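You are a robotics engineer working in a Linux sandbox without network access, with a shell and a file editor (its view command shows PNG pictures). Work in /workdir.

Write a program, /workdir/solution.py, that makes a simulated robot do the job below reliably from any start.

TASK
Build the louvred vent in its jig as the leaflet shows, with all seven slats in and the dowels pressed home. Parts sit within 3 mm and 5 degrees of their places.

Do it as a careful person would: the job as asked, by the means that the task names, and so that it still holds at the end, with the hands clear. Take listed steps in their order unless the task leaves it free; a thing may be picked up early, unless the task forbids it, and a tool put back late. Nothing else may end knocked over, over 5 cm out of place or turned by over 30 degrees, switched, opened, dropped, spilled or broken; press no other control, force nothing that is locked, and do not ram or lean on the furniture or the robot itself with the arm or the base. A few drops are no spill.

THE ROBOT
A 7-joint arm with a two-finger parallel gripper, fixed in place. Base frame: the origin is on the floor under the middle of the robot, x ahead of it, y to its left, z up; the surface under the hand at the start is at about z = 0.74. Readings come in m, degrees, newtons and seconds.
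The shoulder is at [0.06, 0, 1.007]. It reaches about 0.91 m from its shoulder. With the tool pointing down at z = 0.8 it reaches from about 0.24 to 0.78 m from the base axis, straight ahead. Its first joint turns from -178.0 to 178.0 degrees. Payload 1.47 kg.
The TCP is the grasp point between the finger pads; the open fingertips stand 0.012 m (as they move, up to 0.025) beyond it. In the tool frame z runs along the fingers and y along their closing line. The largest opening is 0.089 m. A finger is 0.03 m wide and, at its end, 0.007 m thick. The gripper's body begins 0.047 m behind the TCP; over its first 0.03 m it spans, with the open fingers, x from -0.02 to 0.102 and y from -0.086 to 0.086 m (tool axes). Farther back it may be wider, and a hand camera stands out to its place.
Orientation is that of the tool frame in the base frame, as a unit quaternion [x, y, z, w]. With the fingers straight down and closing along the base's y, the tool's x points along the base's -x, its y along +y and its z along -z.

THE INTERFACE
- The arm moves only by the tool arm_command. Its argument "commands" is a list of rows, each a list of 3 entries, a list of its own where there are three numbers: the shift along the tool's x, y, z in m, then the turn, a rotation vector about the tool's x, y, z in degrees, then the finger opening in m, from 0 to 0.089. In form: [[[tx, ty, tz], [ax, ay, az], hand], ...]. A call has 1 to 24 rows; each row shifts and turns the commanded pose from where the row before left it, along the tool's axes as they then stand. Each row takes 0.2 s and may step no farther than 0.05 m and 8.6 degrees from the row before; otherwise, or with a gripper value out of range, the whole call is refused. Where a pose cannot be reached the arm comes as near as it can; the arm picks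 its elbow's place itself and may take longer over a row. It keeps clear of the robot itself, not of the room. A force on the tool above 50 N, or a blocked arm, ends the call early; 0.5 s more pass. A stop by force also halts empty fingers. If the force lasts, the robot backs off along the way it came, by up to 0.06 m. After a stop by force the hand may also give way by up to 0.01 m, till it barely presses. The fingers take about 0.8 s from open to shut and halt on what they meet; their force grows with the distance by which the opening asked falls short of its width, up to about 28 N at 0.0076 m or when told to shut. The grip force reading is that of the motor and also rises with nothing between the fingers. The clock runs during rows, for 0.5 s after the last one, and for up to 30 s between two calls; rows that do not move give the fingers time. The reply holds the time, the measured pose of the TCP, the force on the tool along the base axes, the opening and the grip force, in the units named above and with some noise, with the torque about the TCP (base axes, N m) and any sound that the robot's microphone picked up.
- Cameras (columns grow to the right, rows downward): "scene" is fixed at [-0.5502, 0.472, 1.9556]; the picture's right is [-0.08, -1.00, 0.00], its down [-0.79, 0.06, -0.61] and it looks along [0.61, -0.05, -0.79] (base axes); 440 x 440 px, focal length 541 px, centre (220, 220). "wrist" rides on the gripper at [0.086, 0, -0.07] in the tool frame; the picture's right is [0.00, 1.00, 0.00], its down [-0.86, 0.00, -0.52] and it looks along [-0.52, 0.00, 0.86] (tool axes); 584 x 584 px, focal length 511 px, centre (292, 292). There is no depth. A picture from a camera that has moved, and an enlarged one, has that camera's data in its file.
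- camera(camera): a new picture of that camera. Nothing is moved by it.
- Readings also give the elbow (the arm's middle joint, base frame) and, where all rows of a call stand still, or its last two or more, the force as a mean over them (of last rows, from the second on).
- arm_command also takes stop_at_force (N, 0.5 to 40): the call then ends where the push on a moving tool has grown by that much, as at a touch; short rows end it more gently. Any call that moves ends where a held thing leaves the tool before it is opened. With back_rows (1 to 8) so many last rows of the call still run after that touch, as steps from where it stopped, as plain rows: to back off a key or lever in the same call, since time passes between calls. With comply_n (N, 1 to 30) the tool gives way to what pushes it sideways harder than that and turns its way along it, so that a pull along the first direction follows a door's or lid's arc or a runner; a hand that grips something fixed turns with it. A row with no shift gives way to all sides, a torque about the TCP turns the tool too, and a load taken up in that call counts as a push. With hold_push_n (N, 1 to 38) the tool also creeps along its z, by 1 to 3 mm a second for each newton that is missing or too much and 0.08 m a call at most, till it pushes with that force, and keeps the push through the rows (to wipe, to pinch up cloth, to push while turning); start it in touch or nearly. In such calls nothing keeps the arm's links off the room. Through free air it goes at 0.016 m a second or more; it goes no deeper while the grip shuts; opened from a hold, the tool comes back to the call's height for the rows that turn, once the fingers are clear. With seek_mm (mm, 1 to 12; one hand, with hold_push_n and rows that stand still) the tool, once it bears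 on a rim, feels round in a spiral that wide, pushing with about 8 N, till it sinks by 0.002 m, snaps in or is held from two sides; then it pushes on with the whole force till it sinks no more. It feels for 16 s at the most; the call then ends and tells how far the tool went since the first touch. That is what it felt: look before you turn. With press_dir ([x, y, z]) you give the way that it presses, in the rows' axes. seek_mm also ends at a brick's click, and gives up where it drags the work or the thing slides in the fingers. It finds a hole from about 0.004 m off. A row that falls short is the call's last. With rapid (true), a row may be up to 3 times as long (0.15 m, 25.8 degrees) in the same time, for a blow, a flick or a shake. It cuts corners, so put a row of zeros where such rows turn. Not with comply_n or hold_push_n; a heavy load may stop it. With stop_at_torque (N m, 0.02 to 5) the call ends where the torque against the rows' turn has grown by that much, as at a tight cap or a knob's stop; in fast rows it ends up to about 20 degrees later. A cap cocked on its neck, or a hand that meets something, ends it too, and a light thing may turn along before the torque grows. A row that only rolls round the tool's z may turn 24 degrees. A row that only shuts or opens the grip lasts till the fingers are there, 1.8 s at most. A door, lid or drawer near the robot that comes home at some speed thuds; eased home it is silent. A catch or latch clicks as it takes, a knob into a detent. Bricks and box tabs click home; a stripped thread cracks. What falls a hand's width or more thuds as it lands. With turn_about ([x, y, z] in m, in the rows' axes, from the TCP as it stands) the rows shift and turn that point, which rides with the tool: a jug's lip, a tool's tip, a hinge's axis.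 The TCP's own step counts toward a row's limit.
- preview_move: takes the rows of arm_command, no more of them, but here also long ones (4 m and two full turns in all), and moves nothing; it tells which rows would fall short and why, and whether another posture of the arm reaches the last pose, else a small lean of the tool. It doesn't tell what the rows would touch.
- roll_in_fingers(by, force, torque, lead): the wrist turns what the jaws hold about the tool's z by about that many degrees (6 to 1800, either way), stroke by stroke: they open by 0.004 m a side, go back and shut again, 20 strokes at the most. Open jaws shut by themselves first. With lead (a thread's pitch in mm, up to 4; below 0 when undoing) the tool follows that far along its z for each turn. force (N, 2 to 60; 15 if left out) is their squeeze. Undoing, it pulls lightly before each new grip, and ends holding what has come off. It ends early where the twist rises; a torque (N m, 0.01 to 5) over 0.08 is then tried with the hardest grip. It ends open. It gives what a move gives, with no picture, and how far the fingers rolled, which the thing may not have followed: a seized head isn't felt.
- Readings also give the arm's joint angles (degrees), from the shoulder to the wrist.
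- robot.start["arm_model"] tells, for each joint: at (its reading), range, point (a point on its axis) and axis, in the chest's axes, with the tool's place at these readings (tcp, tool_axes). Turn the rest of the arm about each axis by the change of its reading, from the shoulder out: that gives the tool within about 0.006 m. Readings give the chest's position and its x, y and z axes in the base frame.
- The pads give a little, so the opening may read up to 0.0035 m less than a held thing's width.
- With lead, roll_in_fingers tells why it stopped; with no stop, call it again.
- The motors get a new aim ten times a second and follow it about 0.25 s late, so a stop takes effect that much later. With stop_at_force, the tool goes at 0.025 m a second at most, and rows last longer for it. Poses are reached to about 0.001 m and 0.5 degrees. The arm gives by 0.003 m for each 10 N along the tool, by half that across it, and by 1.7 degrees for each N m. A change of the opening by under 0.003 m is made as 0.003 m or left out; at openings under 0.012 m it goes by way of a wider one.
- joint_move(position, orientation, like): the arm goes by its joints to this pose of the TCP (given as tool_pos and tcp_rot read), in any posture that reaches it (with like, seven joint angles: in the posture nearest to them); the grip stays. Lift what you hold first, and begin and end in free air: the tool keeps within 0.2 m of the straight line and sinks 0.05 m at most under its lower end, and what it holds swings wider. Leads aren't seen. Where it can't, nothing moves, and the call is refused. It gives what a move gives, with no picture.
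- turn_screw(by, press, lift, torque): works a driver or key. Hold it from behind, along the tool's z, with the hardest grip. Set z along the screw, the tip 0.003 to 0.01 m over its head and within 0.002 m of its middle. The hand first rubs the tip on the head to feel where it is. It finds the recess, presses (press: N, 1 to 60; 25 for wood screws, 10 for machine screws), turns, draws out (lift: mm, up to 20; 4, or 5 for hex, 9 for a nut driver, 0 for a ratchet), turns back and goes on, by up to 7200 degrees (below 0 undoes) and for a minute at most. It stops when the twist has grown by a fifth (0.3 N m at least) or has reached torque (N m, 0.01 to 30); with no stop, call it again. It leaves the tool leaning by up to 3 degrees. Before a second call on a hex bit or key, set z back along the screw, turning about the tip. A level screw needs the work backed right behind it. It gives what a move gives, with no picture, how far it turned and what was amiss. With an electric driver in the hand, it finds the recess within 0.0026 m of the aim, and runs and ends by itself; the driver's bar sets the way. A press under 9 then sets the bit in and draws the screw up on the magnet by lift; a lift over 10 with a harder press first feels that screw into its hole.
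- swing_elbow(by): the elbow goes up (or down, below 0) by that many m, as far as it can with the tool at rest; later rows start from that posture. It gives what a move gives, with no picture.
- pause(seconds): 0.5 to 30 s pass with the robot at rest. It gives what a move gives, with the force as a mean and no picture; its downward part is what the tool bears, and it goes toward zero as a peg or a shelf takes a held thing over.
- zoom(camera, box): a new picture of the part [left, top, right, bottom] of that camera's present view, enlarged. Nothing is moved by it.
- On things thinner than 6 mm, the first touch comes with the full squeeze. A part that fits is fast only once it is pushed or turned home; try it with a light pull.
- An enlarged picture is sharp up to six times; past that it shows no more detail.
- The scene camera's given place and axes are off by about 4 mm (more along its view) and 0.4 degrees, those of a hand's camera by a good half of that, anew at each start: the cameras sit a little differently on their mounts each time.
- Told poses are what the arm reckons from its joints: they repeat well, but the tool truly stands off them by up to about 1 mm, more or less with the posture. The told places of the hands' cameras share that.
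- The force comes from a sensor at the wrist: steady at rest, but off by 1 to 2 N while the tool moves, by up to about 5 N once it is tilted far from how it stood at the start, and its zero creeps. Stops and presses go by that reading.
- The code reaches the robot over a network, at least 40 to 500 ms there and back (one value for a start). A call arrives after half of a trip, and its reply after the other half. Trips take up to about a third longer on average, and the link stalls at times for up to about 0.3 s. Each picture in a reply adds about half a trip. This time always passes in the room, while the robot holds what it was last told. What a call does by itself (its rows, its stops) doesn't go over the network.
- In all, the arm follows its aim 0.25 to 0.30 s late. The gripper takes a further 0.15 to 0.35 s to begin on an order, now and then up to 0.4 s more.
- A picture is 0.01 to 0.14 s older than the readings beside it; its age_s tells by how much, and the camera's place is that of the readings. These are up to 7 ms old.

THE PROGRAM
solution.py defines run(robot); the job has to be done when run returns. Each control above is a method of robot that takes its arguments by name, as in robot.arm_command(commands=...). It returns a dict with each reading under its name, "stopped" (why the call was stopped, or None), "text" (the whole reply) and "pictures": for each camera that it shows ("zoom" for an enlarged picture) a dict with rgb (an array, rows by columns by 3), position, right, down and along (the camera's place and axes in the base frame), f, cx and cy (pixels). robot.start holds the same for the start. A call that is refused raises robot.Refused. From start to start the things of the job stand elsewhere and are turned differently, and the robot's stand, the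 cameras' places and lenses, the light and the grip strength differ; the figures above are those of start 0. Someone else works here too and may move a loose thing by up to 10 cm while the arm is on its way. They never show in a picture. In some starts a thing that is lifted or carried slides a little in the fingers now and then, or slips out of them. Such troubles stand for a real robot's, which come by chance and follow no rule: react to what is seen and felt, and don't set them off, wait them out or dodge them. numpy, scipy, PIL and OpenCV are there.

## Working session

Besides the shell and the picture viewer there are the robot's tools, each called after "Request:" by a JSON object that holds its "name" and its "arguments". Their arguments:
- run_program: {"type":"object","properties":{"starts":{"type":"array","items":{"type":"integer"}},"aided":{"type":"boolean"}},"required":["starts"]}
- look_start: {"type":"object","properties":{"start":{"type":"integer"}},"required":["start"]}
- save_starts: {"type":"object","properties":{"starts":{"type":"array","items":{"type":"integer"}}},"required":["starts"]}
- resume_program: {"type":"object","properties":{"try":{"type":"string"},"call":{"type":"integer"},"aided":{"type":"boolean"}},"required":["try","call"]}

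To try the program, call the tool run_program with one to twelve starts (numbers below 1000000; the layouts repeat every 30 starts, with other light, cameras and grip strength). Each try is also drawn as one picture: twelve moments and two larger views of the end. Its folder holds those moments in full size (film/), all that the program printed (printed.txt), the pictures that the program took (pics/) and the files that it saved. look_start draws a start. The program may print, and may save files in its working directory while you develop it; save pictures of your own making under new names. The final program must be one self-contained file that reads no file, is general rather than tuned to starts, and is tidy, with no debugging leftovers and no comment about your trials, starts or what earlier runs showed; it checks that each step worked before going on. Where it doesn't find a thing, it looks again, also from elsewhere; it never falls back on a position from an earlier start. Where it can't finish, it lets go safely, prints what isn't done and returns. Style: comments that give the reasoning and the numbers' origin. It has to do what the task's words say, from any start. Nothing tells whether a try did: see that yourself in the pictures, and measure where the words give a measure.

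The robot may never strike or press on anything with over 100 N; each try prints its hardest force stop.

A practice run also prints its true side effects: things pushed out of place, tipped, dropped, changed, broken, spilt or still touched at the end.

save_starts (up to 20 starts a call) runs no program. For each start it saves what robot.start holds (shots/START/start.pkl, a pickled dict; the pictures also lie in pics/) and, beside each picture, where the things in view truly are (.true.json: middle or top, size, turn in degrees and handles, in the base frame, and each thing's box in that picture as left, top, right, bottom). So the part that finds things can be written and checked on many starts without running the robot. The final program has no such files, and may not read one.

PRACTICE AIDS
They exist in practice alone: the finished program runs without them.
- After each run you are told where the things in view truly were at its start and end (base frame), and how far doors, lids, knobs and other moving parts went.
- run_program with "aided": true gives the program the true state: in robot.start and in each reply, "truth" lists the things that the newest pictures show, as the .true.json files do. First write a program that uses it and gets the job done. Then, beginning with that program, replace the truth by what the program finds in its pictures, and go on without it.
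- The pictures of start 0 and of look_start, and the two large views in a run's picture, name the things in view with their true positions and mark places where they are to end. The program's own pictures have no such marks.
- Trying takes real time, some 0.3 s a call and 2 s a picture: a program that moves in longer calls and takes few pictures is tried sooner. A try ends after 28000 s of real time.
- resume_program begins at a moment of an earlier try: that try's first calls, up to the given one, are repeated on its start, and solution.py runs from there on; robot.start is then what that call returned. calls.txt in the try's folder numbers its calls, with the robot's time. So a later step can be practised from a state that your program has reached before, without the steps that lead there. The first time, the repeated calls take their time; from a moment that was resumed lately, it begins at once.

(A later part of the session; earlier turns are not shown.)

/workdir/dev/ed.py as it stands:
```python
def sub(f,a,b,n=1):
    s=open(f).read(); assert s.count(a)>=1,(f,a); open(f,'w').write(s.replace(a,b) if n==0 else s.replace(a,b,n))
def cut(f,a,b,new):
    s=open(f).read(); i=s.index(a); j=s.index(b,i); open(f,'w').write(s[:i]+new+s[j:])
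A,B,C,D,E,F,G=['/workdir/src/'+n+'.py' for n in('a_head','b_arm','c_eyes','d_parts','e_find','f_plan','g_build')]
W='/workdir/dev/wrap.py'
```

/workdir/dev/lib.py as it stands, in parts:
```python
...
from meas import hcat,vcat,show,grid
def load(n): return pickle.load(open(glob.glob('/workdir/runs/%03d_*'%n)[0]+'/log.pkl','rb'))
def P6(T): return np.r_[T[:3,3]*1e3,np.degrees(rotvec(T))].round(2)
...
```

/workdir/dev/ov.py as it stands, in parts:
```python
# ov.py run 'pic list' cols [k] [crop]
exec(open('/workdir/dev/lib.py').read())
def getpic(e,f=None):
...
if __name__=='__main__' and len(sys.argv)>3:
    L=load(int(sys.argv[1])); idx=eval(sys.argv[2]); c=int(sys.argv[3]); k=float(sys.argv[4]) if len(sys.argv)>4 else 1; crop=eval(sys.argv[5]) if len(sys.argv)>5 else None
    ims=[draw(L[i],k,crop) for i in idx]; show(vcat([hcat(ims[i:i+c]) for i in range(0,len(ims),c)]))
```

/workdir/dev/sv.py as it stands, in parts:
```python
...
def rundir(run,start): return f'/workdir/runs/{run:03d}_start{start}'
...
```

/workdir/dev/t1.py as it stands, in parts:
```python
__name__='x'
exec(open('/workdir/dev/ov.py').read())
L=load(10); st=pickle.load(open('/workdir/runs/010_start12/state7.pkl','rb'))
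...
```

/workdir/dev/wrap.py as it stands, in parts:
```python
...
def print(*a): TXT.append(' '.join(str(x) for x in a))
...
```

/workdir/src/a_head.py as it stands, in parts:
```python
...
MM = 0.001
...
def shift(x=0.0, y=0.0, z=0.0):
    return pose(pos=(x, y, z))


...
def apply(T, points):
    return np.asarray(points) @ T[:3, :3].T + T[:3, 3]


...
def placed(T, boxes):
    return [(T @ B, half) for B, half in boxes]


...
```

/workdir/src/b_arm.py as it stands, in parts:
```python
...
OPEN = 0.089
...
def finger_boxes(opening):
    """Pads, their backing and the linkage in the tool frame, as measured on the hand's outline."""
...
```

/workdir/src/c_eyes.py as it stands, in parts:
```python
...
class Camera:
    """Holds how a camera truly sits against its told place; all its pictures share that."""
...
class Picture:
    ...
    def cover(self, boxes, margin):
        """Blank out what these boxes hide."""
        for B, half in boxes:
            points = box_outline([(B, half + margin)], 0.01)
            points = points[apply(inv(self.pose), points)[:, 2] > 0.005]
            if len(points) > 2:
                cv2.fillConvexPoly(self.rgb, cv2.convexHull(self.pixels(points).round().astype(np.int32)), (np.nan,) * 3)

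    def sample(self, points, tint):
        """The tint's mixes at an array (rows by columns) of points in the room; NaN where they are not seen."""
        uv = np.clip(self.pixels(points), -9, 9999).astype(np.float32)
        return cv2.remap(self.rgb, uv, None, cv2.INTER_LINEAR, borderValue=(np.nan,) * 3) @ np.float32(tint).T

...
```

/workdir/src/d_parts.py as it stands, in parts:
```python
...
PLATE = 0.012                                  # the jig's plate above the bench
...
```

Request:
{"name": "run_program", "arguments": {"starts": [1,4,5,6,7,8,9,10,11,13,15,19]}}

```text
start 1: the program ran to its end; ended at 50 s after 30 calls; force stops 0; side effects: none; picture: runs/016_start1/film.png
truly, at the start (base frame, m): jamb middle [0.18, 0.566, 0.763], turned -137.0 degrees; end rail middle [0.36, 0.195, 0.763], turned -120.0 degrees; cover strip middle [0.15, 0.747, 0.747], turned 51.0 degrees; jamb middle [0.128, 0.605, 0.763], turned -131.0 degrees; end rail middle [0.414, 0.216, 0.763], turned 46.0 degrees; cover strip middle [-0.053, 0.763, 0.747], turned -169.0 degrees; slat middle [0.598, 0.36, 0.773], turned -55.0 degrees; slat middle [0.574, 0.341, 0.773], turned -55.0 degrees; slat middle [0.546, 0.326, 0.773], turned -55.0 degrees; slat middle [0.522, 0.307, 0.773], turned -55.0 degrees; slat middle [0.497, 0.287, 0.773], turned -55.0 degrees; slat middle [0.47, 0.273, 0.773], turned -55.0 degrees; slat middle [0.446, 0.253, 0.773], turned -55.0 degrees; dowel middle [0.651, 0.157, 0.745], turned -13.0 degrees; dowel middle [0.446, 0.412, 0.745], turned -2.0 degrees; dowel middle [0.63, 0.467, 0.745], turned -12.0 degrees
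truly, at the end (base frame, m): jamb middle [0.18, 0.566, 0.763], turned -137.0 degrees; end rail middle [0.36, 0.195, 0.763], turned -120.0 degrees; cover strip middle [0.15, 0.747, 0.747], turned 51.0 degrees; jamb middle [0.128, 0.605, 0.763], turned -131.0 degrees; end rail middle [0.414, 0.216, 0.763], turned 46.0 degrees; cover strip middle [-0.053, 0.763, 0.747], turned -169.0 degrees; slat middle [0.598, 0.36, 0.773], turned -55.0 degrees; slat middle [0.574, 0.341, 0.773], turned -55.0 degrees; slat middle [0.546, 0.326, 0.773], turned -55.0 degrees; slat middle [0.522, 0.307, 0.773], turned -55.0 degrees; slat middle [0.497, 0.287, 0.773], turned -55.0 degrees; slat middle [0.47, 0.273, 0.773], turned -55.0 degrees; slat middle [0.446, 0.253, 0.773], turned -55.0 degrees; dowel middle [0.651, 0.157, 0.745], turned -13.0 degrees; dowel middle [0.446, 0.412, 0.745], turned -2.0 degrees; dowel middle [0.63, 0.467, 0.745], turned -12.0 degrees
END call 30 t 49.6 real 67

start 4: the program ran to its end; ended at 62 s after 31 calls; force stops 0; side effects: none; picture: runs/016_start4/film.png
truly, at the start (base frame, m): jamb middle [0.217, 0.429, 0.763], turned -138.0 degrees; end rail middle [0.413, 0.074, 0.763], turned 44.0 degrees; cover strip middle [0.099, 0.558, 0.747], turned 46.0 degrees; jamb middle [0.214, 0.517, 0.763], turned -128.0 degrees; end rail middle [0.503, 0.043, 0.763], turned 43.0 degrees; cover strip middle [0.189, 0.741, 0.747], turned 47.0 degrees; slat middle [0.608, 0.277, 0.773], turned -37.0 degrees; slat middle [0.591, 0.251, 0.773], turned -37.0 degrees; slat middle [0.569, 0.229, 0.773], turned -37.0 degrees; slat middle [0.552, 0.203, 0.773], turned -37.0 degrees; slat middle [0.535, 0.177, 0.773], turned -37.0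 degrees; slat middle [0.513, 0.155, 0.773], turned -37.0 degrees; slat middle [0.496, 0.129, 0.773], turned -37.0 degrees; dowel middle [0.698, 0.405, 0.745], turned -32.0 degrees; dowel middle [0.395, 0.155, 0.745], turned 80.0 degrees; dowel middle [0.361, 0.069, 0.745], turned -109.0 degrees
truly, at the end (base frame, m): jamb middle [0.217, 0.429, 0.763], turned -138.0 degrees; end rail middle [0.413, 0.074, 0.763], turned 44.0 degrees; cover strip middle [0.099, 0.558, 0.747], turned 46.0 degrees; jamb middle [0.214, 0.517, 0.763], turned -128.0 degrees; end rail middle [0.503, 0.043, 0.763], turned 43.0 degrees; cover strip middle [0.189, 0.741, 0.747], turned 47.0 degrees; slat middle [0.608, 0.277, 0.773], turned -37.0 degrees; slat middle [0.591, 0.251, 0.773], turned -37.0 degrees; slat middle [0.569, 0.229, 0.773], turned -37.0 degrees; slat middle [0.552, 0.203, 0.773], turned -37.0 degrees; slat middle [0.535, 0.177, 0.773], turned -37.0 degrees; slat middle [0.513, 0.155, 0.773], turned -37.0 degrees; slat middle [0.496, 0.129, 0.773], turned -37.0 degrees; dowel middle [0.698, 0.405, 0.745], turned -32.0 degrees; dowel middle [0.395, 0.155, 0.745], turned 80.0 degrees; dowel middle [0.361, 0.069, 0.745], turned -109.0 degrees
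END call 31 t 61.6 real 72

start 5: the program ran to its end; ended at 52 s after 30 calls; force stops 0; side effects: none; picture: runs/016_start5/film.png
truly, at the start (base frame, m): jamb middle [0.112, 0.541, 0.763], turned -131.0 degrees; end rail middle [0.38, 0.104, 0.763], turned -142.0 degrees; cover strip middle [0.03, 0.631, 0.747], turned 45.0 degrees; jamb middle [0.069, 0.59, 0.763], turned -137.0 degrees; end rail middle [0.421, 0.166, 0.763], turned 52.0 degrees; cover strip middle [-0.012, 0.705, 0.747], turned 55.0 degrees; slat middle [0.607, 0.358, 0.773], turned -65.0 degrees; slat middle [0.579, 0.343, 0.773], turned -65.0 degrees; slat middle [0.55, 0.333, 0.773], turned -65.0 degrees; slat middle [0.523, 0.318, 0.773], turned -65.0 degrees; slat middle [0.496, 0.303, 0.773], turned -65.0 degrees; slat middle [0.466, 0.293, 0.773], turned -65.0 degrees; slat middle [0.439, 0.278, 0.773], turned -65.0 degrees; dowel middle [0.529, 0.036, 0.745], turned 99.0 degrees; dowel middle [0.62, 0.122, 0.745], turned -63.0 degrees; dowel middle [0.352, 0.25, 0.745], turned -19.0 degrees
truly, at the end (base frame, m): jamb middle [0.112, 0.541, 0.763], turned -131.0 degrees; end rail middle [0.38, 0.104, 0.763], turned -142.0 degrees; cover strip middle [0.03, 0.631, 0.747], turned 45.0 degrees; jamb middle [0.069, 0.59, 0.763], turned -137.0 degrees; end rail middle [0.421, 0.166, 0.763], turned 52.0 degrees; cover strip middle [-0.012, 0.705, 0.747], turned 55.0 degrees; slat middle [0.607, 0.358, 0.773], turned -65.0 degrees; slat middle [0.579, 0.343, 0.773], turned -65.0 degrees; slat middle [0.55, 0.333, 0.773], turned -65.0 degrees; slat middle [0.523, 0.318, 0.773], turned -65.0 degrees; slat middle [0.496, 0.303, 0.773], turned -65.0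 degrees; slat middle [0.466, 0.293, 0.773], turned -65.0 degrees; slat middle [0.439, 0.278, 0.773], turned -65.0 degrees; dowel middle [0.529, 0.036, 0.745], turned 99.0 degrees; dowel middle [0.62, 0.122, 0.745], turned -63.0 degrees; dowel middle [0.352, 0.25, 0.745], turned -19.0 degrees
END call 30 t 51.3 real 59

start 6: the program ran to its end; ended at 60 s after 31 calls; force stops 0; side effects: none; picture: runs/016_start6/film.png
truly, at the start (base frame, m): jamb middle [0.18, 0.504, 0.763], turned 43.0 degrees; end rail middle [0.322, 0.127, 0.763], turned 43.0 degrees; cover strip middle [0.081, 0.626, 0.747], turned 46.0 degrees; jamb middle [0.173, 0.616, 0.763], turned -144.0 degrees; end rail middle [0.594, -0.031, 0.763], turned 129.0 degrees; cover strip middle [0.006, 0.665, 0.747], turned -133.0 degrees; slat middle [0.601, 0.332, 0.773], turned -52.0 degrees; slat middle [0.578, 0.311, 0.773], turned -52.0 degrees; slat middle [0.551, 0.295, 0.773], turned -52.0 degrees; slat middle [0.528, 0.274, 0.773], turned -52.0 degrees; slat middle [0.504, 0.253, 0.773], turned -52.0 degrees; slat middle [0.478, 0.237, 0.773], turned -52.0 degrees; slat middle [0.454, 0.217, 0.773], turned -52.0 degrees; dowel middle [0.522, 0.129, 0.745], turned -5.0 degrees; dowel middle [0.718, 0.211, 0.745], turned -132.0 degrees; dowel middle [0.364, 0.219, 0.745], turned 100.0 degrees
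truly, at the end (base frame, m): jamb middle [0.18, 0.504, 0.763], turned 43.0 degrees; end rail middle [0.322, 0.127, 0.763], turned 43.0 degrees; cover strip middle [0.081, 0.626, 0.747], turned 46.0 degrees; jamb middle [0.173, 0.616, 0.763], turned -144.0 degrees; end rail middle [0.594, -0.031, 0.763], turned 129.0 degrees; cover strip middle [0.006, 0.665, 0.747], turned -133.0 degrees; slat middle [0.601, 0.332, 0.773], turned -52.0 degrees; slat middle [0.578, 0.311, 0.773], turned -52.0 degrees; slat middle [0.551, 0.295, 0.773], turned -52.0 degrees; slat middle [0.528, 0.274, 0.773], turned -52.0 degrees; slat middle [0.504, 0.253, 0.773], turned -52.0 degrees; slat middle [0.478, 0.237, 0.773], turned -52.0 degrees; slat middle [0.454, 0.217, 0.773], turned -52.0 degrees; dowel middle [0.522, 0.129, 0.745], turned -5.0 degrees; dowel middle [0.364, 0.219, 0.745], turned 100.0 degrees; dowel middle [0.422, 0.169, 0.745], turned 88.0 degrees
END call 31 t 59.0 real 65

start 7: the program ran to its end; ended at 61 s after 32 calls; force stops 0; side effects: none; picture: runs/016_start7/film.png
truly, at the start (base frame, m): jamb middle [0.424, 0.172, 0.763], turned 179.0 degrees; end rail middle [0.3, -0.299, 0.763], turned -178.0 degrees; cover strip middle [0.402, 0.378, 0.747], turned 169.0 degrees; jamb middle [0.461, 0.271, 0.763], turned -4.0 degrees; end rail middle [0.365, -0.239, 0.763], turned 1.0 degrees; cover strip middle [0.549, 0.486, 0.747], turned -173.0 degrees; slat middle [0.598, -0.271, 0.773], turned -106.0 degrees; slat middle [0.567, -0.264, 0.773], turned -106.0 degrees; slat middle [0.539, -0.252, 0.773], turned -106.0 degrees; slat middle [0.508, -0.245, 0.773], turned -106.0 degrees; slat middle [0.478, -0.238, 0.773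], turned -106.0 degrees; slat middle [0.449, -0.226, 0.773], turned -106.0 degrees; slat middle [0.419, -0.219, 0.773], turned -106.0 degrees; leaflet middle [0.744, 0.077, 0.873], turned -91.0 degrees
truly, at the end (base frame, m): jamb middle [0.424, 0.172, 0.763], turned 179.0 degrees; end rail middle [0.3, -0.299, 0.763], turned -178.0 degrees; cover strip middle [0.402, 0.378, 0.747], turned 169.0 degrees; jamb middle [0.461, 0.271, 0.763], turned -4.0 degrees; end rail middle [0.365, -0.239, 0.763], turned 1.0 degrees; cover strip middle [0.549, 0.486, 0.747], turned -173.0 degrees; slat middle [0.598, -0.271, 0.773], turned -106.0 degrees; slat middle [0.567, -0.264, 0.773], turned -106.0 degrees; slat middle [0.539, -0.252, 0.773], turned -106.0 degrees; slat middle [0.508, -0.245, 0.773], turned -106.0 degrees; slat middle [0.478, -0.238, 0.773], turned -106.0 degrees; slat middle [0.449, -0.226, 0.773], turned -106.0 degrees; slat middle [0.419, -0.219, 0.773], turned -106.0 degrees; dowel middle [0.327, -0.132, 0.745], turned -27.0 degrees; slat block middle [0.508, -0.245, 0.752], turned -106.0 degrees; leaflet middle [0.744, 0.077, 0.873], turned -91.0 degrees
END call 32 t 60.0 real 73

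start 8: the program ran to its end; ended at 65 s after 37 calls; force stops 0; side effects: none; picture: runs/016_start8/film.png
truly, at the start (base frame, m): jamb middle [0.228, 0.526, 0.763], turned -133.0 degrees; end rail middle [0.616, 0.026, 0.763], turned 42.0 degrees; cover strip middle [0.133, 0.586, 0.747], turned 47.0 degrees; jamb middle [0.195, 0.563, 0.763], turned -135.0 degrees; end rail middle [0.491, 0.204, 0.763], turned 32.0 degrees; cover strip middle [0.105, 0.737, 0.747], turned -131.0 degrees; slat middle [0.718, 0.343, 0.773], turned -46.0 degrees; slat middle [0.697, 0.32, 0.773], turned -46.0 degrees; slat middle [0.672, 0.302, 0.773], turned -46.0 degrees; slat middle [0.651, 0.279, 0.773], turned -46.0 degrees; slat middle [0.63, 0.256, 0.773], turned -46.0 degrees; slat middle [0.605, 0.237, 0.773], turned -46.0 degrees; slat middle [0.584, 0.215, 0.773], turned -46.0 degrees; dowel middle [0.382, 0.168, 0.745], turned 6.0 degrees; dowel middle [0.475, 0.105, 0.745], turned 167.0 degrees; dowel middle [0.574, 0.379, 0.745], turned -3.0 degrees
truly, at the end (base frame, m): jamb middle [0.228, 0.526, 0.763], turned -133.0 degrees; end rail middle [0.616, 0.026, 0.763], turned 42.0 degrees; cover strip middle [0.133, 0.586, 0.747], turned 47.0 degrees; jamb middle [0.195, 0.563, 0.763], turned -135.0 degrees; end rail middle [0.491, 0.204, 0.763], turned 32.0 degrees; cover strip middle [0.105, 0.737, 0.747], turned -131.0 degrees; slat middle [0.718, 0.343, 0.773], turned -46.0 degrees; slat middle [0.697, 0.32, 0.773], turned -46.0 degrees; slat middle [0.672, 0.302, 0.773], turned -46.0 degrees; slat middle [0.651, 0.279, 0.773], turned -46.0 degrees; slat middle [0.63, 0.256, 0.773], turned -46.0 degrees; slat middle [0.605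, 0.237, 0.773], turned -46.0 degrees; slat middle [0.584, 0.215, 0.773], turned -46.0 degrees; dowel middle [0.382, 0.168, 0.745], turned 6.0 degrees; dowel middle [0.475, 0.105, 0.745], turned 167.0 degrees; dowel middle [0.574, 0.379, 0.745], turned -3.0 degrees
1152, in calibrate
    raise Trouble('the jig could not be measured')
<run_path>.Trouble: the jig could not be measured

start 9: the program ran to its end; ended at 49 s after 30 calls; force stops 0; side effects: none; picture: runs/016_start9/film.png
truly, at the start (base frame, m): jamb middle [0.182, 0.61, 0.763], turned -137.0 degrees; end rail middle [0.559, 0.09, 0.763], turned 132.0 degrees; cover strip middle [0.041, 0.738, 0.747], turned 48.0 degrees; jamb middle [0.079, 0.678, 0.763], turned -141.0 degrees; end rail middle [0.33, 0.271, 0.763], turned 24.0 degrees; cover strip middle [-0.021, 0.77, 0.747], turned 43.0 degrees; slat middle [0.54, 0.424, 0.773], turned -54.0 degrees; slat middle [0.517, 0.404, 0.773], turned -54.0 degrees; slat middle [0.489, 0.389, 0.773], turned -54.0 degrees; slat middle [0.466, 0.369, 0.773], turned -54.0 degrees; slat middle [0.442, 0.349, 0.773], turned -54.0 degrees; slat middle [0.415, 0.334, 0.773], turned -54.0 degrees; slat middle [0.391, 0.314, 0.773], turned -54.0 degrees; dowel middle [0.235, 0.276, 0.745], turned -98.0 degrees; dowel middle [0.674, 0.445, 0.745], turned 135.0 degrees; dowel middle [0.585, 0.569, 0.745], turned -126.0 degrees
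truly, at the end (base frame, m): jamb middle [0.182, 0.61, 0.763], turned -137.0 degrees; end rail middle [0.559, 0.09, 0.763], turned 132.0 degrees; cover strip middle [0.041, 0.738, 0.747], turned 48.0 degrees; jamb middle [0.079, 0.678, 0.763], turned -141.0 degrees; end rail middle [0.33, 0.271, 0.763], turned 24.0 degrees; cover strip middle [-0.021, 0.77, 0.747], turned 43.0 degrees; slat middle [0.54, 0.424, 0.773], turned -54.0 degrees; slat middle [0.517, 0.404, 0.773], turned -54.0 degrees; slat middle [0.489, 0.389, 0.773], turned -54.0 degrees; slat middle [0.466, 0.369, 0.773], turned -54.0 degrees; slat middle [0.442, 0.349, 0.773], turned -54.0 degrees; slat middle [0.415, 0.334, 0.773], turned -54.0 degrees; slat middle [0.391, 0.314, 0.773], turned -54.0 degrees; dowel middle [0.235, 0.276, 0.745], turned -98.0 degrees; dowel middle [0.585, 0.569, 0.745], turned -126.0 degrees; dowel middle [0.472, 0.512, 0.745], turned -109.0 degrees
END call 30 t 48.7 real 55

start 10: the program ran to its end; ended at 99 s after 53 calls; force stops 0; side effects: none; picture: runs/016_start10/film.png
truly, at the start (base frame, m): jamb middle [0.509, 0.264, 0.763], turned 3.0 degrees; end rail middle [0.296, -0.223, 0.763], turned -4.0 degrees; cover strip middle [0.451, 0.388, 0.747], turned 3.0 degrees; jamb middle [0.486, 0.324, 0.763], turned -178.0 degrees; end rail middle [0.349, -0.335, 0.763], turned -7.0 degrees; cover strip middle [0.418, 0.538, 0.747], turned -38.0 degrees; slat middle [0.571, -0.189, 0.773], turned -103.0 degrees; slat middle [0.54, -0.185, 0.773], turned -103.0 degrees; slat middle [0.51, -0.174, 0.773], turned -103.0 degrees; slat middle [0.48, -0.169, 0.773], turned -103.0 degrees; slat middle [0.449, -0.164, 0.773],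 turned -103.0 degrees; slat middle [0.42, -0.154, 0.773], turned -103.0 degrees; slat middle [0.389, -0.149, 0.773], turned -103.0 degrees; dowel middle [0.63, -0.154, 0.745], turned 26.0 degrees; dowel middle [0.268, -0.049, 0.745], turned 156.0 degrees; dowel middle [0.284, -0.341, 0.745], turned -174.0 degrees
truly, at the end (base frame, m): jamb middle [0.509, 0.264, 0.763], turned 3.0 degrees; end rail middle [0.296, -0.223, 0.763], turned -4.0 degrees; cover strip middle [0.451, 0.388, 0.747], turned 3.0 degrees; jamb middle [0.486, 0.324, 0.763], turned -178.0 degrees; cover strip middle [0.418, 0.538, 0.747], turned -38.0 degrees; slat middle [0.54, -0.185, 0.773], turned -103.0 degrees; slat middle [0.51, -0.174, 0.773], turned -103.0 degrees; slat middle [0.48, -0.169, 0.773], turned -103.0 degrees; slat middle [0.449, -0.164, 0.773], turned -103.0 degrees; slat middle [0.42, -0.154, 0.773], turned -103.0 degrees; slat middle [0.389, -0.149, 0.773], turned -103.0 degrees; dowel middle [0.268, -0.049, 0.745], turned 156.0 degrees; dowel middle [0.284, -0.341, 0.745], turned -174.0 degrees
END call 53 t 99.0 real 106

start 11: the program ran to its end; ended at 47 s after 27 calls; force stops 0; side effects: none; picture: runs/016_start11/film.png
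truly, at the start (base frame, m): jamb middle [0.481, 0.433, 0.763], turned 12.0 degrees; end rail middle [0.314, 0.176, 0.763], turned 173.0 degrees; cover strip middle [0.536, 0.619, 0.747], turned -1.0 degrees; jamb middle [0.491, 0.519, 0.763], turned -176.0 degrees; end rail middle [0.386, -0.098, 0.763], turned 178.0 degrees; cover strip middle [0.472, 0.689, 0.747], turned 179.0 degrees; slat middle [0.644, 0.021, 0.773], turned -101.0 degrees; slat middle [0.613, 0.025, 0.773], turned -101.0 degrees; slat middle [0.583, 0.035, 0.773], turned -101.0 degrees; slat middle [0.552, 0.039, 0.773], turned -101.0 degrees; slat middle [0.522, 0.043, 0.773], turned -101.0 degrees; slat middle [0.492, 0.053, 0.773], turned -101.0 degrees; slat middle [0.461, 0.057, 0.773], turned -101.0 degrees; dowel middle [0.656, -0.092, 0.745], turned 20.0 degrees; dowel middle [0.661, -0.171, 0.745], turned 13.0 degrees; dowel middle [0.739, -0.011, 0.745], turned -24.0 degrees
truly, at the end (base frame, m): jamb middle [0.481, 0.433, 0.763], turned 12.0 degrees; end rail middle [0.314, 0.176, 0.763], turned 173.0 degrees; cover strip middle [0.536, 0.619, 0.747], turned -1.0 degrees; jamb middle [0.491, 0.519, 0.763], turned -176.0 degrees; end rail middle [0.386, -0.098, 0.763], turned 178.0 degrees; cover strip middle [0.472, 0.689, 0.747], turned 179.0 degrees; slat middle [0.644, 0.021, 0.773], turned -101.0 degrees; slat middle [0.613, 0.025, 0.773], turned -101.0 degrees; slat middle [0.583, 0.035, 0.773], turned -101.0 degrees; slat middle [0.552, 0.039, 0.773], turned -101.0 degrees; slat middle [0.522, 0.043, 0.773], turned -101.0 degrees; slat middle [0.492, 0.053, 0.773], turned -101.0 degrees; slat middle [0.461, 0.057, 0.773], turned -101.0 degrees; dowel middle [0.739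, -0.011, 0.745], turned -24.0 degrees; slat block middle [0.552, 0.039, 0.752], turned -101.0 degrees; leaflet middle [0.808, 0.278, 0.873], turned -92.0 degrees
END call 27 t 47.1 real 80

start 13: the program ran to its end; ended at 52 s after 28 calls; force stops 0; side effects: none; picture: runs/016_start13/film.png
truly, at the start (base frame, m): jamb middle [0.209, 0.52, 0.763], turned -138.0 degrees; end rail middle [0.409, 0.129, 0.763], turned 54.0 degrees; cover strip middle [0.117, 0.661, 0.747], turned 46.0 degrees; jamb middle [0.15, 0.613, 0.763], turned -132.0 degrees; end rail middle [0.381, 0.254, 0.763], turned 136.0 degrees; cover strip middle [0.145, 0.812, 0.747], turned 38.0 degrees; slat middle [0.628, 0.367, 0.773], turned -43.0 degrees; slat middle [0.608, 0.343, 0.773], turned -43.0 degrees; slat middle [0.584, 0.323, 0.773], turned -43.0 degrees; slat middle [0.565, 0.299, 0.773], turned -43.0 degrees; slat middle [0.545, 0.275, 0.773], turned -43.0 degrees; slat middle [0.521, 0.255, 0.773], turned -43.0 degrees; slat middle [0.502, 0.23, 0.773], turned -43.0 degrees; dowel middle [0.722, 0.258, 0.745], turned 143.0 degrees; dowel middle [0.548, 0.079, 0.745], turned -128.0 degrees; dowel middle [0.478, 0.179, 0.745], turned 115.0 degrees
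truly, at the end (base frame, m): jamb middle [0.209, 0.52, 0.763], turned -138.0 degrees; end rail middle [0.409, 0.129, 0.763], turned 54.0 degrees; cover strip middle [0.117, 0.661, 0.747], turned 46.0 degrees; jamb middle [0.15, 0.613, 0.763], turned -132.0 degrees; end rail middle [0.381, 0.254, 0.763], turned 136.0 degrees; cover strip middle [0.145, 0.812, 0.747], turned 38.0 degrees; slat middle [0.628, 0.367, 0.773], turned -43.0 degrees; slat middle [0.608, 0.343, 0.773], turned -43.0 degrees; slat middle [0.584, 0.323, 0.773], turned -43.0 degrees; slat middle [0.565, 0.299, 0.773], turned -43.0 degrees; slat middle [0.545, 0.275, 0.773], turned -43.0 degrees; slat middle [0.521, 0.255, 0.773], turned -43.0 degrees; slat middle [0.502, 0.23, 0.773], turned -43.0 degrees; dowel middle [0.478, 0.179, 0.745], turned 115.0 degrees; slat block middle [0.565, 0.299, 0.752], turned -43.0 degrees; leaflet middle [0.638, 0.645, 0.873], turned -44.0 degrees
END call 28 t 51.2 real 68

start 15: the program ran to its end; ended at 56 s after 29 calls; force stops 0; side effects: none; picture: runs/016_start15/film.png
truly, at the start (base frame, m): jamb middle [0.479, 0.43, 0.763], turned 8.0 degrees; end rail middle [0.403, -0.203, 0.763], turned -179.0 degrees; cover strip middle [0.5, 0.585, 0.747], turned 1.0 degrees; jamb middle [0.476, 0.529, 0.763], turned 177.0 degrees; end rail middle [0.392, 0.019, 0.763], turned 18.0 degrees; cover strip middle [0.558, 0.695, 0.747], turned 174.0 degrees; slat middle [0.647, 0.067, 0.773], turned -81.0 degrees; slat middle [0.617, 0.06, 0.773], turned -81.0 degrees; slat middle [0.586, 0.059, 0.773], turned -81.0 degrees; slat middle [0.556, 0.052, 0.773], turned -81.0 degrees; slat middle [0.525, 0.045, 0.773], turned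 -81.0 degrees; slat middle [0.494, 0.044, 0.773], turned -81.0 degrees; slat middle [0.464, 0.037, 0.773], turned -81.0 degrees; dowel middle [0.332, 0.128, 0.745], turned -136.0 degrees; dowel middle [0.737, 0.003, 0.745], turned 136.0 degrees; dowel middle [0.741, -0.101, 0.745], turned 107.0 degrees
truly, at the end (base frame, m): jamb middle [0.479, 0.43, 0.763], turned 8.0 degrees; end rail middle [0.403, -0.203, 0.763], turned -179.0 degrees; cover strip middle [0.5, 0.585, 0.747], turned 1.0 degrees; jamb middle [0.476, 0.529, 0.763], turned 177.0 degrees; end rail middle [0.392, 0.019, 0.763], turned 18.0 degrees; cover strip middle [0.558, 0.695, 0.747], turned 174.0 degrees; slat middle [0.647, 0.067, 0.773], turned -81.0 degrees; slat middle [0.617, 0.06, 0.773], turned -81.0 degrees; slat middle [0.586, 0.059, 0.773], turned -81.0 degrees; slat middle [0.556, 0.052, 0.773], turned -81.0 degrees; slat middle [0.525, 0.045, 0.773], turned -81.0 degrees; slat middle [0.494, 0.044, 0.773], turned -81.0 degrees; slat middle [0.464, 0.037, 0.773], turned -81.0 degrees; dowel middle [0.332, 0.128, 0.745], turned -136.0 degrees; dowel middle [0.737, 0.003, 0.745], turned 136.0 degrees; slat block middle [0.556, 0.052, 0.752], turned -81.0 degrees
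END call 29 t 55.7 real 69

start 19: the program ran to its end; ended at 52 s after 29 calls; force stops 0; side effects: none; picture: runs/016_start19/film.png
truly, at the start (base frame, m): jamb middle [0.187, 0.573, 0.763], turned -124.0 degrees; end rail middle [0.453, 0.109, 0.763], turned -141.0 degrees; cover strip middle [0.059, 0.673, 0.747], turned 44.0 degrees; jamb middle [0.125, 0.657, 0.763], turned 44.0 degrees; end rail middle [0.4, 0.236, 0.763], turned 43.0 degrees; cover strip middle [0.062, 0.799, 0.747], turned 38.0 degrees; slat middle [0.595, 0.393, 0.773], turned -41.0 degrees; slat middle [0.576, 0.369, 0.773], turned -41.0 degrees; slat middle [0.553, 0.348, 0.773], turned -41.0 degrees; slat middle [0.534, 0.324, 0.773], turned -41.0 degrees; slat middle [0.515, 0.299, 0.773], turned -41.0 degrees; slat middle [0.491, 0.278, 0.773], turned -41.0 degrees; slat middle [0.472, 0.254, 0.773], turned -41.0 degrees; dowel middle [0.327, 0.241, 0.745], turned 97.0 degrees; dowel middle [0.673, 0.518, 0.745], turned 19.0 degrees; dowel middle [0.498, 0.454, 0.745], turned -32.0 degrees
truly, at the end (base frame, m): jamb middle [0.187, 0.573, 0.763], turned -124.0 degrees; end rail middle [0.453, 0.109, 0.763], turned -141.0 degrees; cover strip middle [0.059, 0.673, 0.747], turned 44.0 degrees; jamb middle [0.125, 0.657, 0.763], turned 44.0 degrees; end rail middle [0.4, 0.236, 0.763], turned 43.0 degrees; cover strip middle [0.062, 0.799, 0.747], turned 38.0 degrees; slat middle [0.595, 0.393, 0.773], turned -41.0 degrees; slat middle [0.576, 0.369, 0.773], turned -41.0 degrees; slat middle [0.553, 0.348, 0.773], turned -41.0 degrees; slat middle [0.534, 0.324, 0.773], turned -41.0 degrees; slat middle [0.515, 0.299, 0.773], turned -41.0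 degrees; slat middle [0.491, 0.278, 0.773], turned -41.0 degrees; slat middle [0.472, 0.254, 0.773], turned -41.0 degrees; dowel middle [0.327, 0.241, 0.745], turned 97.0 degrees; dowel middle [0.498, 0.454, 0.745], turned -32.0 degrees; slat block middle [0.534, 0.324, 0.752], turned -41.0 degrees
END call 29 t 51.7 real 72
```

```bash
cd /workdir; cut -c1-200 runs/016_start8/log.txt | sed -n 8,30p; grep -h "JIG\|LEVEL" runs/016_*/log.txt | paste - - ; grep -h "fit calibrate" runs/016_*/log.txt | awk 'NR%4==0{print $(NF-2),$NF}' | paste -s
```

```text
    at [  45.2  624.1 1086.2   91.4] q [ 80   6  11 102  -2  40   1] off [ 0.19 -0.15  0.18]
    at [372.  394.  806.4  51.6] q [ 58  20  -7 121   4  40  -3] off [-0.47 -0.27  0.3 ]
    call 22 t 38.2 F [0.2, 0.2, 0.6] M [-0.01, 0.01, 0.01] w 0.0 stopped in row 10: the force on the tool changed by as much as was ask
LEVEL 0.7402
    at [329.1 438.5 972.9 134. ] q [ 52   7   4 108   6  64 -80] off [0.35 0.26 0.05]
    at [359.5 381.9 980.7  44. ] q [ 50 -13   3 138  -7  29  14] off [-0.36 -0.12  0.09]
    at [414.9 349.5 972.9 -46. ] q [ 42   6   6 110  -7  66  96] off [ 0.12 -0.09  0.13]
    fit calibrate pic 9 d [-0.6  -0.17  0.    0.    0.   -0.04] share 0.42 n 487
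    fit calibrate pic 9 d [0.06 0.16 0.   0.   0.   0.01] share 0.67 n 233
    fit calibrate pic 9 d [ 0.01  0.01  0.    0.    0.   -0.  ] share 0.67 n 233
    fit calibrate pic 9 d [ 0.    0.01  0.    0.    0.   -0.  ] share 0.67 n 232
    at [431.4 377.  972.9 -16. ] q [ 40   9   8 106  -8  62  68] off [-0.27 -0.29  0.59]
    at [389.  453.4 972.9  74. ] q [ 51  13   2 102   2  60 -22] off [ 0.09  0.26 -0.28]
    at [312.6 411.  972.9 164. ] q [  45    4   11  111    6   67 -110] off [-0.19 -0.39 -0.41]
    fit calibrate pic 9 d [-0.56  0.02  0.    0.    0.   -0.02] share 0.46 n 1089
    fit calibrate pic 9 d [ 0.09 -0.03  0.    0.    0.   -0.01] share 0.67 n 471
    fit calibrate pic 9 d [-0.01 -0.    0.    0.    0.    0.  ] share 0.66 n 463
    fit calibrate pic 9 d [-0. -0.  0.  0.  0.  0.] share 0.66 n 464
Traceback (most recent call last):
  File "solution.py", line 1527, in run
    else: b.prepare()
          ~~~~~~~~~^^
  File "solution.py", line 1453, in prepare
LEVEL 0.7402	JIG [311.3 467.1 752.2  45.1] cam [-0.16 -0.74  2.94  0.11  0.15  0.04]
LEVEL 0.7394000000000001	JIG [449.9  59.4 751.4   0.5] cam [-0.94 -0.62  0.18  0.19 -0.28 -0.05]
LEVEL 0.7399	JIG [500.8 260.2 751.9   0. ] cam [-0.09  0.5   1.7  -0.04 -0.01 -0.02]
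LEVEL 0.7396	JIG [346.2 431.4 751.6  45. ] cam [ 0.83  2.18  0.47 -0.1   0.03 -0.01]
LEVEL 0.7399	JIG [500.5 259.5 751.9  -0.1] cam [-0.26  1.01  5.13  0.07 -0.01  0.02]
LEVEL 0.7398	JIG [311.  467.  751.8  45.1] cam [ 1.48  1.47 -2.79 -0.18 -0.03 -0.02]
LEVEL 0.7392	JIG [346.2 359.1 751.2  45. ] cam [ 0.77  1.92  1.44 -0.18 -0.02  0.02]
LEVEL 0.7401	JIG [276.2 431.9 752.1  44.8] cam [ 0.49  0.3  -3.11 -0.03 -0.09 -0.1 ]
LEVEL 0.7404000000000001	JIG [311.6 396.1 752.4  44.9] cam [ 2.19 -2.88  1.66  0.06 -0.12 -0.04]
LEVEL 0.7395	JIG [449.8   9.3 751.5   0.1] cam [-0.72  1.   -0.67  0.21 -0.04  0.02]
LEVEL 0.7402	LEVEL 0.7394000000000001
JIG [274.4 501.4 751.4  44.9] cam [-2.24 -1.46  0.28  0.16 -0.14  0.05]	
0.90 298	0.89 321	0.99 332	0.97 350	1.00 321	0.99 361	0.86 302	0.95 334	0.95 295	0.91 308	0.67 232	0.66 464	1.00 352
```

```bash
cd /workdir; cat > dev/e2.py <<'EOF'
exec(open('/workdir/dev/ed.py').read())
sub('/workdir/dev/lib.py',"def load(n): return pickle.load(open(glob.glob('/workdir/runs/%03d_*'%n)[0]+'/log.pkl','rb'))","def rundir(n): return glob.glob('/workdir/runs/%03d_start%s'%(int(str(n).split(':')[0]),(str(n).split(':')+['*'])[1]))[0]\ndef load(n): return pickle.load(open(rundir(n)+'/log.pkl','rb'))")
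sub('/workdir/dev/ov.py',"load(int(sys.argv[1]))","load(sys.argv[1])")
EOF
python dev/e2.py; python dev/ov.py 16:8 '[9,10,11,3,4,5]' 3
```

```text
(no output)
```

View /workdir/pics/v.png

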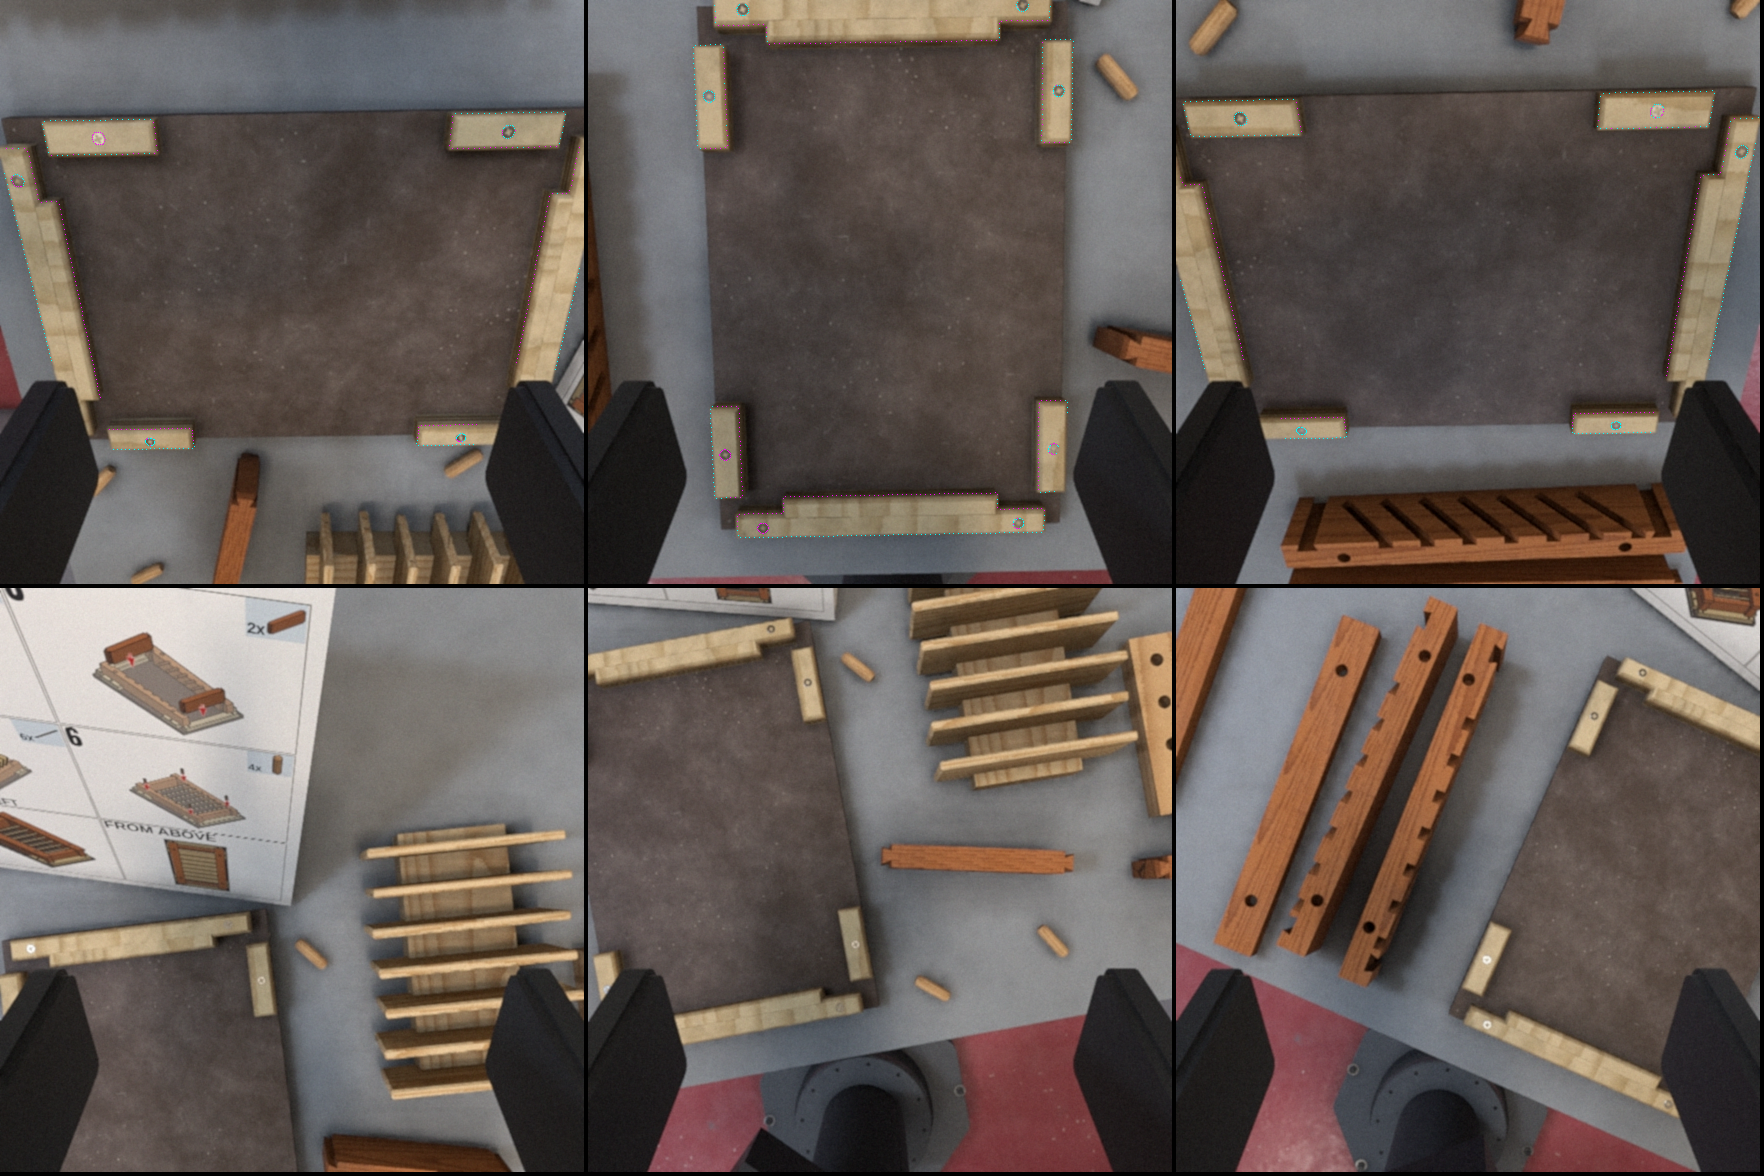

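```bash
cd /workdir; export OMP_NUM_THREADS=1 OPENBLAS_NUM_THREADS=1; cat > dev/sets.py <<'EOF'
exec(open('/workdir/dev/lib.py').read())
import os
SETS={0:'15:0',3:'15:3',**{k:'16:%d'%k for k in (1,4,5,6,7,8,9,10,11,13,15,19)}}
def truth(i):
    out=[]
    for f in glob.glob(f'/workdir/shots/{i%30}/pics/*.true.json'):
        for t in json.load(open(f))['things']:
            if not any(np.linalg.norm(np.array(t['centre'])-o[1])<.003 for o in out): out.append((t['name'],np.array(t['centre']),t['yaw']))
    return out
def wrist(e,cam):
    p=Picture(e['data'],cam); p.cover(placed(p.tool,finger_boxes(OPEN)),1.5*MM); return p
def getset(k):
    L=load(SETS[k]); cal=[i for i,e in enumerate(L) if any(f['who']=='calibrate' for f in e['fits'])]
    f=[f for f in L[cal[0]]['fits'] if f['who']=='calibrate'][-1]; cam=Camera(); cam.error=f['err']
    return L,cam,f['T'],[e for e in L[1:cal[0]]][-8:],[L[i] for i in cal]
EOF
cat > dev/t5.py <<'EOF'
exec(open('/workdir/dev/sets.py').read())
for k in sorted(SETS):
    L,cam,jig,sv,cal=getset(k); pics=[wrist(e,cam) for e in sv]; bench=jig@shift(z=-PLATE)
    a,b=np.meshgrid(np.arange(-.15,.2,.005),np.arange(-.55,.55,.005)); P=apply(bench,np.dstack([a,b,0*a]))
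    med=[np.nanmedian(p.sample(P,np.eye(3)).reshape(-1,3),0) for p in pics]
    def col(pts):
        v=np.vstack([p.sample(pts[None],np.eye(3)).reshape(-1,3) for p in pics]); return np.nanmedian(v,0).round().astype(int)
    blk=col(apply(jig,[(x,y,.0135) for x in(-.159,.159) for y in np.arange(-.06,.06,.005)]))
    tr=truth(k); line=lambda c,yaw,h,L:np.array([c+[s*np.cos(np.radians(yaw)),s*np.sin(np.radians(yaw)),h] for s in np.linspace(-L,L,9)])
    red=col(np.vstack([line(c,y,.007,.08) for n,c,y in tr if n=='cover strip']))
    dw=[col(line(c,y+90,.003,.008)) for n,c,y in tr if n=='dowel']
    print(k,len(pics),'bench',np.median(med,0).round().astype(int),'G',np.array(med)[:,1].round().astype(int),'blk',blk,'red',red,'dowel',*dw)
EOF
python dev/t5.py 2>&1 | grep -v Warn
```

```text
0 8 bench [110  94  76] G [127 101  80  88  86  64  99 101] blk [191 155 110] red [163  93  54] dowel [124  84  50] [174 126  79] [197 146  95]
1 8 bench [119 109 100] G [138 121  97  87  93  97 131 139] blk [200 173 133] red [175 110  68] dowel [187 144 100] [171 134  96] [201 156 109]
3 8 bench [154 138 116] G [188 164 110 127 123 117 150 153] blk [248 213 158] red [228 144  87] dowel [254 201 135] [224 173 118] [240 186 123]
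4 8 bench [124 112 101] G [149 143  91 102  99 100 134 121] blk [211 182 141] red [180 113  71] dowel [197 152 105] [195 154 109] [162 118  81]
5 8 bench [97 96 84] G [118 110  89  86  80  77 104 114] blk [168 154 122] red [146  94  59] dowel [153 123  86] [174 141 100] [142 116  82]
6 8 bench [125 112  99] G [128 115  99 104 108  93 122 134] blk [221 190 141] red [174 110  66] dowel [170 128  83] [212 165 111] [203 160 111]
7 8 bench [113 108 103] G [135 121  93  93  91  96 122 120] blk [195 175 142] red [164 106  70] dowel
8 8 bench [108  99  89] G [109 105  89  93  92  86 117 136] blk [191 168 132] red [171 108  69] dowel [170 130  90] [170 132  93] [186 145 102]
9 8 bench [119 112  99] G [135 121 100  92 102 101 153 142] blk [204 180 134] red [175 111  68] dowel [154 125  88] [217 173 117] [173 134  85]
10 8 bench [120 113  97] G [129 118  92  94 108  89 126 128] blk [204 178 135] red [172 110  69] dowel [184 142  96] [191 152 105] [168 126  83]
11 7 bench [130 117 109] G [148 130 115 117 113 112 142] blk [232 202 159] red [199 125  78] dowel [220 169 117] [201 161 117] [223 174 124]
13 8 bench [113 102  86] G [116 126  84  96  91  86 107 122] blk [199 174 127] red [152  94  54] dowel [203 157 103] [165 130  88] [187 142  91]
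15 7 bench [99 90 69] G [111  80  90  80  71 106 110] blk [172 153 109] red [150  94  55] dowel [135 106  70] [172 133  84] [170 136  89]
19 8 bench [128 116 102] G [147 136 110  93  93  86 123 128] blk [205 177 136] red [183 116  72] dowel [183 140  95] [174 129  80] [182 142 100]
```

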